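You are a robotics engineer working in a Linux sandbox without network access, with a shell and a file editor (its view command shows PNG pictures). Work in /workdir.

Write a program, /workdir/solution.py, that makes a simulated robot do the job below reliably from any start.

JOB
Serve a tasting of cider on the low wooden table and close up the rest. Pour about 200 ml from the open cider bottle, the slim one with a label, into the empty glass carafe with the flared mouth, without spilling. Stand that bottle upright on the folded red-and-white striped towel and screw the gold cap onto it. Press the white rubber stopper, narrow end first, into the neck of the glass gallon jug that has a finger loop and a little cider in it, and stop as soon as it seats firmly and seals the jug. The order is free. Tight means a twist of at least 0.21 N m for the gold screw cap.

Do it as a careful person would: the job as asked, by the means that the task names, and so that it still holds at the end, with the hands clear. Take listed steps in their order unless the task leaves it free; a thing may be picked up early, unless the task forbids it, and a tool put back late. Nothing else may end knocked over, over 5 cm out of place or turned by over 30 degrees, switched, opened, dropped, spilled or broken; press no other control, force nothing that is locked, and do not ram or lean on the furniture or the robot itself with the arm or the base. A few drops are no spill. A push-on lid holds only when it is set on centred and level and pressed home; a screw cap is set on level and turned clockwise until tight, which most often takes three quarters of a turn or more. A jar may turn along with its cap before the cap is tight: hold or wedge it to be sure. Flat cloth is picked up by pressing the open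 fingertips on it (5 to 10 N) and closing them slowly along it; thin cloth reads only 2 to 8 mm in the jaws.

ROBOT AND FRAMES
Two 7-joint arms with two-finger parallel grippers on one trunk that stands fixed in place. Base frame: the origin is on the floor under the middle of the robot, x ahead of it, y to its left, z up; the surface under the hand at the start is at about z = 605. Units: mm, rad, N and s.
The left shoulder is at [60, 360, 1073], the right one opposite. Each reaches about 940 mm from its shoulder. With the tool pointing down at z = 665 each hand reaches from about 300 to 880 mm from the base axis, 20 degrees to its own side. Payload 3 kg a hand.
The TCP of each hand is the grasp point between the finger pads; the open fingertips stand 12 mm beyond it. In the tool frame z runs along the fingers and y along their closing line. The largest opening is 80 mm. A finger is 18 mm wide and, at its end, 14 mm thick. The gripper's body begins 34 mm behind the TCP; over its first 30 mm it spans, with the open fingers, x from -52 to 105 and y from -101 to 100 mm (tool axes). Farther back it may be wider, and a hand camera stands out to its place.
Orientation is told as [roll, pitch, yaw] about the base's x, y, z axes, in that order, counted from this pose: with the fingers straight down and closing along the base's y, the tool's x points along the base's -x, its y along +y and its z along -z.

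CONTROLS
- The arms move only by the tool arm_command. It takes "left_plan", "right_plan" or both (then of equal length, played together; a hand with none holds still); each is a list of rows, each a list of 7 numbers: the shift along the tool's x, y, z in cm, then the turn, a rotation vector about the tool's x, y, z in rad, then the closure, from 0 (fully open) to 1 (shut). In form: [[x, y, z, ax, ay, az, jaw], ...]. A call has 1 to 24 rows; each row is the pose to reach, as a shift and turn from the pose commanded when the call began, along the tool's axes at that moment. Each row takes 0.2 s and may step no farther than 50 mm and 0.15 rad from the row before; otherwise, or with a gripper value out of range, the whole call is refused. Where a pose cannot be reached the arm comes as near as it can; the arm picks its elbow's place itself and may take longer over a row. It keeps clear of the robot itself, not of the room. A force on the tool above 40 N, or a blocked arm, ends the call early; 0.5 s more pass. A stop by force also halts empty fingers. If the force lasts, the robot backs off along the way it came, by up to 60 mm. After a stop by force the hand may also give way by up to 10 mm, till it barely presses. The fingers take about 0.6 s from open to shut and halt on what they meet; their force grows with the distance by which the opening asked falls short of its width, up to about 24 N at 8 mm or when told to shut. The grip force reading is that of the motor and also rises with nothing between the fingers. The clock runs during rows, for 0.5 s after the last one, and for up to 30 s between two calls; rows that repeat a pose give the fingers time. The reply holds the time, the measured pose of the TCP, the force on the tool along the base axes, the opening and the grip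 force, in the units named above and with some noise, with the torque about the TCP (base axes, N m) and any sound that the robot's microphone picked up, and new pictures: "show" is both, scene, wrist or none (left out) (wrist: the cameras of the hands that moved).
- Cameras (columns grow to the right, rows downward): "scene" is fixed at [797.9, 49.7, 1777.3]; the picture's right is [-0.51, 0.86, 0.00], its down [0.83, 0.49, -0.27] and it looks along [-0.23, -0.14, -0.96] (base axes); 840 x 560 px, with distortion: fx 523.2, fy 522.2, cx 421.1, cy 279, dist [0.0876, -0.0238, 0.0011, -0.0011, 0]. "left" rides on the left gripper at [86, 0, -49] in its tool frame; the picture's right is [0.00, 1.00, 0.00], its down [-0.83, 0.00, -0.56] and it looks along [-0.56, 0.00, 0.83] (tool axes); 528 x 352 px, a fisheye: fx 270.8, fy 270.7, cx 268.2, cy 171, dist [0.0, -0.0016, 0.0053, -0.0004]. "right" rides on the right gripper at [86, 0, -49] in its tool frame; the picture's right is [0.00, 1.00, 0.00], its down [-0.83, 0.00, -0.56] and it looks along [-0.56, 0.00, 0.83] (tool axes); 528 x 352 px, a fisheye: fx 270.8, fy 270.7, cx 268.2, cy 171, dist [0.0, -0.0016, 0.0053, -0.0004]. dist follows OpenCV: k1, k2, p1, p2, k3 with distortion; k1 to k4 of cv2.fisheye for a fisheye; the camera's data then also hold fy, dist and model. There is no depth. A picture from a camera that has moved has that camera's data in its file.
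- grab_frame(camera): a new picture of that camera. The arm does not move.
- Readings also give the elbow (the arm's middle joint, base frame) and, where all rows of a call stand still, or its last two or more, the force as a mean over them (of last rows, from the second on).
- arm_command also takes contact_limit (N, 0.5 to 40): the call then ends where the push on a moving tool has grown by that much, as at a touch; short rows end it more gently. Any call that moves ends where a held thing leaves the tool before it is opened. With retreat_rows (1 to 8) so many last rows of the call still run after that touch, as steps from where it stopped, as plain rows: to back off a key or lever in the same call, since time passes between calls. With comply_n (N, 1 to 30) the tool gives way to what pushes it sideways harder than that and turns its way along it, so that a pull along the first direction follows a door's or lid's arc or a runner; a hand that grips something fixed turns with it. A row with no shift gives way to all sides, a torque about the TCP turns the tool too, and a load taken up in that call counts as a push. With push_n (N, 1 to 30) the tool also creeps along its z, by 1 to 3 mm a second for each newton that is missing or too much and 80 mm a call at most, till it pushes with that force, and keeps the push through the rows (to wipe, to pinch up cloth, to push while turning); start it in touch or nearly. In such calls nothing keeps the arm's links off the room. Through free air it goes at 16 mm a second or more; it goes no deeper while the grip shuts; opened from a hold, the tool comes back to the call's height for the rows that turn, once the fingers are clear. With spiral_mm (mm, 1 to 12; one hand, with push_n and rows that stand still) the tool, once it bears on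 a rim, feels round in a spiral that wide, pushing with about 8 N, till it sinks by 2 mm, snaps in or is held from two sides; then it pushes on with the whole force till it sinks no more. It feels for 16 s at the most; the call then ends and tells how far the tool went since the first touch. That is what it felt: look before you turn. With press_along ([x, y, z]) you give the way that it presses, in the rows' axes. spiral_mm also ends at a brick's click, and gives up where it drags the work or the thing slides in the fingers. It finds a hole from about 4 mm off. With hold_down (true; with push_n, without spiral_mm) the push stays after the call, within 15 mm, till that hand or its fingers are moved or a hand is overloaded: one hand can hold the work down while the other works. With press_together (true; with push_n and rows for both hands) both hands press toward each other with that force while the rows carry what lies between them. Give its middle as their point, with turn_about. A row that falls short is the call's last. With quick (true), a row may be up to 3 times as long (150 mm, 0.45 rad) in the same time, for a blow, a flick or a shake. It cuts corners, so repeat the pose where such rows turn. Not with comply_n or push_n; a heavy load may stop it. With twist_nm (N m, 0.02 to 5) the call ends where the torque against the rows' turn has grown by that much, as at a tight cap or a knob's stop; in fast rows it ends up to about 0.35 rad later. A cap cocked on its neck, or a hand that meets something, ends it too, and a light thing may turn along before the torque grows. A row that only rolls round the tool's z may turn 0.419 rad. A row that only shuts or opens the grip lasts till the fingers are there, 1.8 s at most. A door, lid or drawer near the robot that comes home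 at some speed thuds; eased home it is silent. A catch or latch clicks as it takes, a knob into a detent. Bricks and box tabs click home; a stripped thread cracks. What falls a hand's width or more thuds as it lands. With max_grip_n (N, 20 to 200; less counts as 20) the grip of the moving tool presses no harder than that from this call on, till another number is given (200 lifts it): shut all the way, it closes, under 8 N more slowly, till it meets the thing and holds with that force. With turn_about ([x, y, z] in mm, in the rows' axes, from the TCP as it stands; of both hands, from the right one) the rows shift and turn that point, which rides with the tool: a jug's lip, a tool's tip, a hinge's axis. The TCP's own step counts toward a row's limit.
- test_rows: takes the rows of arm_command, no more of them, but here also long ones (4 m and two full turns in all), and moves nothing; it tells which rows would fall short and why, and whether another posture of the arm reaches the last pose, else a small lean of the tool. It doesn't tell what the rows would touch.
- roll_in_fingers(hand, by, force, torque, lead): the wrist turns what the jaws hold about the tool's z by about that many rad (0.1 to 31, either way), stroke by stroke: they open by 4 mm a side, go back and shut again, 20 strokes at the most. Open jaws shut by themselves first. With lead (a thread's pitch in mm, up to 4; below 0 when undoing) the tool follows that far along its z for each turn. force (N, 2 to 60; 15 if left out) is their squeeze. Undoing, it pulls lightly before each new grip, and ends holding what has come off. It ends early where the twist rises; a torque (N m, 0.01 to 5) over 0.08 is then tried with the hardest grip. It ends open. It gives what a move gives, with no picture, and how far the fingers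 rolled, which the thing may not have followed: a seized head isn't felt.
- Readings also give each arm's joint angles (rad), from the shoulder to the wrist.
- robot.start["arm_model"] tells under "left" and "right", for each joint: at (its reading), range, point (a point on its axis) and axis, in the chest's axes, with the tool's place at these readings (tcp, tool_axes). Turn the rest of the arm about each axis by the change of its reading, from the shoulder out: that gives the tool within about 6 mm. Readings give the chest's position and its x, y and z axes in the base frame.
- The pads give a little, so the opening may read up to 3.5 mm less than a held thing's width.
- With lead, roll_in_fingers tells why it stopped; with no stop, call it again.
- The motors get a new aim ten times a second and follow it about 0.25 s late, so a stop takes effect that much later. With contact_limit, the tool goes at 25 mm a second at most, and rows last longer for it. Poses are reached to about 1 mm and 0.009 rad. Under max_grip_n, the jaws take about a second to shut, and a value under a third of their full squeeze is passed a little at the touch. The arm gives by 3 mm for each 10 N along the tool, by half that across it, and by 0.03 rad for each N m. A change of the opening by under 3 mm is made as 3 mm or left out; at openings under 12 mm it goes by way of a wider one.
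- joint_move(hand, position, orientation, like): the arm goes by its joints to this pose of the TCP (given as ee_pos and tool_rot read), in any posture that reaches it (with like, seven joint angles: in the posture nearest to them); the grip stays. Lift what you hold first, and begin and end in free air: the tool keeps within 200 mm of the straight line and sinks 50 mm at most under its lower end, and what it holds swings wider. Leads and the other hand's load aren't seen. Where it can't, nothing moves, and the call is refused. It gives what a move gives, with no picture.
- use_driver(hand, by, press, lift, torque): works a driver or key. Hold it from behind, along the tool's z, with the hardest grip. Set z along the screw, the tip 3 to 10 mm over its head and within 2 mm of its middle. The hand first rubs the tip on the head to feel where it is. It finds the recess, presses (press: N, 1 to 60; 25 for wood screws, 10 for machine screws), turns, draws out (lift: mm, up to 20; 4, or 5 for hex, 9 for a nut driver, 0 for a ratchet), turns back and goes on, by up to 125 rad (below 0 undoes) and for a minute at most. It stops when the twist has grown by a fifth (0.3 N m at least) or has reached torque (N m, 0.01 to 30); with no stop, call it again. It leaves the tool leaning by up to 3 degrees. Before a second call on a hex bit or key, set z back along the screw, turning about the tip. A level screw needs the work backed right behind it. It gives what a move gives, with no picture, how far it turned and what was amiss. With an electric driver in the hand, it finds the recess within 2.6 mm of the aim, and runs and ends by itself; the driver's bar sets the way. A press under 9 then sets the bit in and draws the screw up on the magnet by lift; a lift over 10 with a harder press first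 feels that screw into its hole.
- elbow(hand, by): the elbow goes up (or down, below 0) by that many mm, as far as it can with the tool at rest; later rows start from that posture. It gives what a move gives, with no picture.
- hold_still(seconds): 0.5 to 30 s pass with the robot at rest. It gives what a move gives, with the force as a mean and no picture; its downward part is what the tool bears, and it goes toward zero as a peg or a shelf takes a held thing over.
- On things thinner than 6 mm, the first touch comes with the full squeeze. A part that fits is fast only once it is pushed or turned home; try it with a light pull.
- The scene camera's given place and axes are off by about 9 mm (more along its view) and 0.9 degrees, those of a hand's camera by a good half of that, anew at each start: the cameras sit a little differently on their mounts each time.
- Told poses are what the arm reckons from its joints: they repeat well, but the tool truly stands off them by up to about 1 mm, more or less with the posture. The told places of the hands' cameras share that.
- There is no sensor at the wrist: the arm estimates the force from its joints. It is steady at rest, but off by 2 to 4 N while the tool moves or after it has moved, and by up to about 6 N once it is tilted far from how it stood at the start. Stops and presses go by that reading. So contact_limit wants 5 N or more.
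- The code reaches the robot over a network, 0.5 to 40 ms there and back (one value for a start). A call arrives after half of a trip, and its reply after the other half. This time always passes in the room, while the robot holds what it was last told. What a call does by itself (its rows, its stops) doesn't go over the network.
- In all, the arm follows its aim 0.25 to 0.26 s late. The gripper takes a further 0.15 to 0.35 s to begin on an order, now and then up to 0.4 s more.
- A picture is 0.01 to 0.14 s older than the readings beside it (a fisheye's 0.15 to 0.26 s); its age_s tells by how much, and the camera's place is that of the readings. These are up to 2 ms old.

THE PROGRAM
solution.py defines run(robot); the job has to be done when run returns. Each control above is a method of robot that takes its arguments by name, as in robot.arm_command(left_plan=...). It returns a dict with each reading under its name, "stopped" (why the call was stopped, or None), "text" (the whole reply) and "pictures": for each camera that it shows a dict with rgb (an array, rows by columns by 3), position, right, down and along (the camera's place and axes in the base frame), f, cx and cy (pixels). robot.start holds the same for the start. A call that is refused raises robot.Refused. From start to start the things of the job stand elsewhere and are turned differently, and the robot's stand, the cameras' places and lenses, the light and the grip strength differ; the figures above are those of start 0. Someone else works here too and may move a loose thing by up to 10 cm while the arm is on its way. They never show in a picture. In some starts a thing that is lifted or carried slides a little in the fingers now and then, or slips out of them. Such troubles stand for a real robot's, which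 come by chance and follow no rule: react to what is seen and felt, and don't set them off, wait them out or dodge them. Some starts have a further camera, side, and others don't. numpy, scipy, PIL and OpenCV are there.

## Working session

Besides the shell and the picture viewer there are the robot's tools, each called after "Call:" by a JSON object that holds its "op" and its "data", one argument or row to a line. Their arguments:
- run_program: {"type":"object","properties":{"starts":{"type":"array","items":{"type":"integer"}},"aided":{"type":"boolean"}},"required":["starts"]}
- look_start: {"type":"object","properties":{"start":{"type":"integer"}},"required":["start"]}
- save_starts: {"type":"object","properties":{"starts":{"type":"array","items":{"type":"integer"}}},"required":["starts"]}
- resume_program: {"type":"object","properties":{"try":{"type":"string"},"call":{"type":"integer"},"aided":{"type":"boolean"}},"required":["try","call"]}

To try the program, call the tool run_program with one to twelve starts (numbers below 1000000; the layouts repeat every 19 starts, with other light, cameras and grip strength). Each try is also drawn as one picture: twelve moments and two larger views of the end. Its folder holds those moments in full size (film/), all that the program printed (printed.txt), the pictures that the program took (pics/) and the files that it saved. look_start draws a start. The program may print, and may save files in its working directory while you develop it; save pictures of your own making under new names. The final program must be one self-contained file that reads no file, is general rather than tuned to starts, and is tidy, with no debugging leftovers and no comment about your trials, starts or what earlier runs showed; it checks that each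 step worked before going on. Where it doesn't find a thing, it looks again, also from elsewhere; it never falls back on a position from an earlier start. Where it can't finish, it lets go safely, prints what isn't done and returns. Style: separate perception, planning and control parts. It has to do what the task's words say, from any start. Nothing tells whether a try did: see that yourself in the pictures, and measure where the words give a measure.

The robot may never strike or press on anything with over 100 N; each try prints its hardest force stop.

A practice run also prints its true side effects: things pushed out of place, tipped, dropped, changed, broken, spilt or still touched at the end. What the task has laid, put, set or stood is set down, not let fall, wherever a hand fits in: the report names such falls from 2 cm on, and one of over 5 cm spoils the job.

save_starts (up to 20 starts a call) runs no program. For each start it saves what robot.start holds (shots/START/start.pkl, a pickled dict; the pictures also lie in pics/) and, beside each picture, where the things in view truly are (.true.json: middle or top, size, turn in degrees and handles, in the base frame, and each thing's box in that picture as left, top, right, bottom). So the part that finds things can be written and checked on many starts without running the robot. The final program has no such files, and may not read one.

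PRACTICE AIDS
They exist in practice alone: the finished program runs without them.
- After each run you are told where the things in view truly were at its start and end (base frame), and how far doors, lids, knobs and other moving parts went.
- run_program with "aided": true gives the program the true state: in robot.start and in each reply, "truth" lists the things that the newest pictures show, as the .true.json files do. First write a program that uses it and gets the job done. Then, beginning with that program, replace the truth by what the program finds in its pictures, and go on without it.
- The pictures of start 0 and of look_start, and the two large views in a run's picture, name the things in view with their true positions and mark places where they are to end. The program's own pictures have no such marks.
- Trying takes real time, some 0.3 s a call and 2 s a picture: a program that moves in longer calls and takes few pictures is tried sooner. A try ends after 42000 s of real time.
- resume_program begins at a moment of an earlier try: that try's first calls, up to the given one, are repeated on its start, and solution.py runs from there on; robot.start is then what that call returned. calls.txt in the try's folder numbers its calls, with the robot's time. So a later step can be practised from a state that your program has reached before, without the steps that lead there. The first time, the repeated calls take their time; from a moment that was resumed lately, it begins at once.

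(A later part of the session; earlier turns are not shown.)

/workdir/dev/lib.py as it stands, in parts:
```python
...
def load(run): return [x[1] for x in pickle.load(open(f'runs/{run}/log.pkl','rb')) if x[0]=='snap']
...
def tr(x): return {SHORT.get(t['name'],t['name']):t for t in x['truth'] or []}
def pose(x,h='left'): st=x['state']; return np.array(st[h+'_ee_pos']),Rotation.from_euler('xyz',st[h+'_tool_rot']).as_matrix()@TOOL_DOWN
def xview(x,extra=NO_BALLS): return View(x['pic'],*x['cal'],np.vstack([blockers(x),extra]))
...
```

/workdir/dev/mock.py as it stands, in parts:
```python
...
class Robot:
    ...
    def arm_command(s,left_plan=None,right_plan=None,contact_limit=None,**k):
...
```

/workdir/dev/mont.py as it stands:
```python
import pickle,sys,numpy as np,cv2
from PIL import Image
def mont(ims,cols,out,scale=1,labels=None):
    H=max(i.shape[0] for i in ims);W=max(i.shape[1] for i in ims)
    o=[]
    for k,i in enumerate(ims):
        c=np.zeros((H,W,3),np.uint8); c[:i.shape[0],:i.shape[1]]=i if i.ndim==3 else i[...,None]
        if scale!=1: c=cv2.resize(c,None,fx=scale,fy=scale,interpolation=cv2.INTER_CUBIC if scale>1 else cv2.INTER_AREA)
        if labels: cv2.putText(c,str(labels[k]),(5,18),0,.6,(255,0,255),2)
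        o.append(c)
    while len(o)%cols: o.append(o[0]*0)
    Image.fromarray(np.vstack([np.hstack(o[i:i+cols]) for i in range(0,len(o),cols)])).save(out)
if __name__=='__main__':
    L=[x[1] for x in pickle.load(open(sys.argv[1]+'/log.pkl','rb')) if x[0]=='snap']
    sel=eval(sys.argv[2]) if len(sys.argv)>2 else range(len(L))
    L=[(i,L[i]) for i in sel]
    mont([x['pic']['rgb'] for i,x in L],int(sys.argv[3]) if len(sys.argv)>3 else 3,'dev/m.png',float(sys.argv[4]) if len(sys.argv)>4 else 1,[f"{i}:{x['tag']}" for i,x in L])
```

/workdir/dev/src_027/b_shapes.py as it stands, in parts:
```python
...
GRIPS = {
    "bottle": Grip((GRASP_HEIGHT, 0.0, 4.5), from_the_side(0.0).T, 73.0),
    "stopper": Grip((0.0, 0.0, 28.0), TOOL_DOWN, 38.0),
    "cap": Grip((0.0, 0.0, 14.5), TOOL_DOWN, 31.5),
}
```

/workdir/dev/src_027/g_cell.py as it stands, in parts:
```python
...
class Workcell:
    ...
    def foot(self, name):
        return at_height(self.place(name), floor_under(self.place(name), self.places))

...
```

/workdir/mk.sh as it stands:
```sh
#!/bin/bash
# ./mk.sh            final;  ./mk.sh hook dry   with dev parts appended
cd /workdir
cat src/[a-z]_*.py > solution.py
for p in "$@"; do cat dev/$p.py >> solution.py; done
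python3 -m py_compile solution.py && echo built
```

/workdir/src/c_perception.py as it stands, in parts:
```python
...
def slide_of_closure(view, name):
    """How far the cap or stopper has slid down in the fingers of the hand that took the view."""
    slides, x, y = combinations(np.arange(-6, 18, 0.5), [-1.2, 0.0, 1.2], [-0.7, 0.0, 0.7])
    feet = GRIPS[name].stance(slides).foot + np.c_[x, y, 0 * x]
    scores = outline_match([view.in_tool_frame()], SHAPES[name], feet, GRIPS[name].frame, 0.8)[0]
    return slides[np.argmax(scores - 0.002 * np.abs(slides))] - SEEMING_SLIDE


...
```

```bash
cd /workdir && sed -n '1,6p;115,135p' runs/027_start206/calls.txt | cut -c1-260; cat runs/027_start206/pics/005_left.json; ls runs/027_start206/pics | wc -l; df -h /workdir | tail -1; du -sh runs; ./mk.sh; tail -5 solution.py
```

```text
1 2.5 s arm_command
2 5.9 s arm_command
3 6.9 s hold_still
4 6.9 s grab_frame
5 9.0 s arm_command
6 10.0 s hold_still
115 165.2 s arm_command
116 165.2 s grab_frame
117 166.9 s arm_command
118 166.9 s grab_frame
119 166.9 s grab_frame
120 168.0 s hold_still
121 168.0 s grab_frame
122 173.4 s joint_move
123 174.7 s joint_move
124 177.0 s arm_command
125 178.0 s hold_still
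126 178.1 s grab_frame
127 178.4 s grab_frame
128 181.9 s arm_command
129 181.9 s grab_frame
130 182.9 s hold_still
131 182.9 s grab_frame
132 183.2 s grab_frame
133 187.3 s arm_command
134 188.3 s hold_still
135 188.3 s grab_frame
{"position": [559.8, 399.7, 1149.9], "right": [0.9561, 0.2907, -0.0371], "down": [0.2757, -0.8491, 0.4506], "along": [0.0994, -0.4411, -0.892], "f": 270.8, "cx": 268.2, "cy": 171.0, "fy": 270.7, "dist": [0.0, -0.0016, 0.0053, -0.0004], "model": "fisheye", "age_s": 0.216}142
/dev/vda        252G  4.4G   77G   6% /
2.6G	runs
built
        if step is stopper_jug and len(agenda) > 1 and not isinstance(trouble, Hopeless):
            print("Sealing the jug is put off till the bottle is out of the way.")
            agenda.insert(-1, (aim, step))
        else:
            print(f"Not done: {aim}, as {trouble}.")
```

Call:
{"op": "run_program", "data": {
  "starts": [300,301]
}}

```text
start 300: the program ran to its end; ended at 433 s after 326 calls; force stops 0; side effects: none; picture: runs/028_start300/film.png
truly, at the start (base frame, mm): dry cider bottle middle [583.0, 283.0, 745.0], turned -61.0 degrees; carafe middle [601.0, -10.0, 730.0], turned 4.0 degrees; folded tea towel middle [808.0, 172.0, 613.0], turned -35.0 degrees; gallon jug with bung middle [497.0, -324.0, 757.0], turned -104.0 degrees
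truly, at the end (base frame, mm): dry cider bottle middle [802.0, 170.0, 758.0], turned -35.0 degrees; carafe middle [601.0, -10.0, 730.0], turned 4.0 degrees; folded tea towel middle [808.0, 172.0, 612.0], turned -35.0 degrees; gallon jug with bung middle [497.0, -324.0, 757.0], turned -104.0 degrees; rubber bung middle [497.0, -324.0, 914.0], turned 37.0 degrees; gold screw cap middle [802.0, 170.0, 893.0], turned 153.0 degrees
The carafe holds about 191 ml.
Starting afresh: the cap did not find the mouth of the bottle.

start 301: the program ran to its end; ended at 335 s after 258 calls; force stops 0; side effects: none; picture: runs/028_start301/film.png
truly, at the start (base frame, mm): dry cider bottle middle [573.0, 240.0, 745.0], turned 146.0 degrees; carafe middle [566.0, -33.0, 730.0], turned -166.0 degrees; folded tea towel middle [754.0, 259.0, 613.0], turned -105.0 degrees; gallon jug with bung middle [656.0, -215.0, 757.0], turned 163.0 degrees
truly, at the end (base frame, mm): dry cider bottle middle [753.0, 259.0, 758.0], turned -178.0 degrees; carafe middle [566.0, -33.0, 730.0], turned -166.0 degrees; folded tea towel middle [754.0, 259.0, 612.0], turned -105.0 degrees; gallon jug with bung middle [656.0, -215.0, 757.0], turned 163.0 degrees; rubber bung middle [656.0, -215.0, 914.0], turned 52.0 degrees; gold screw cap middle [753.0, 259.0, 894.0], turned 75.0 degrees
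The carafe holds about 196 ml.
```

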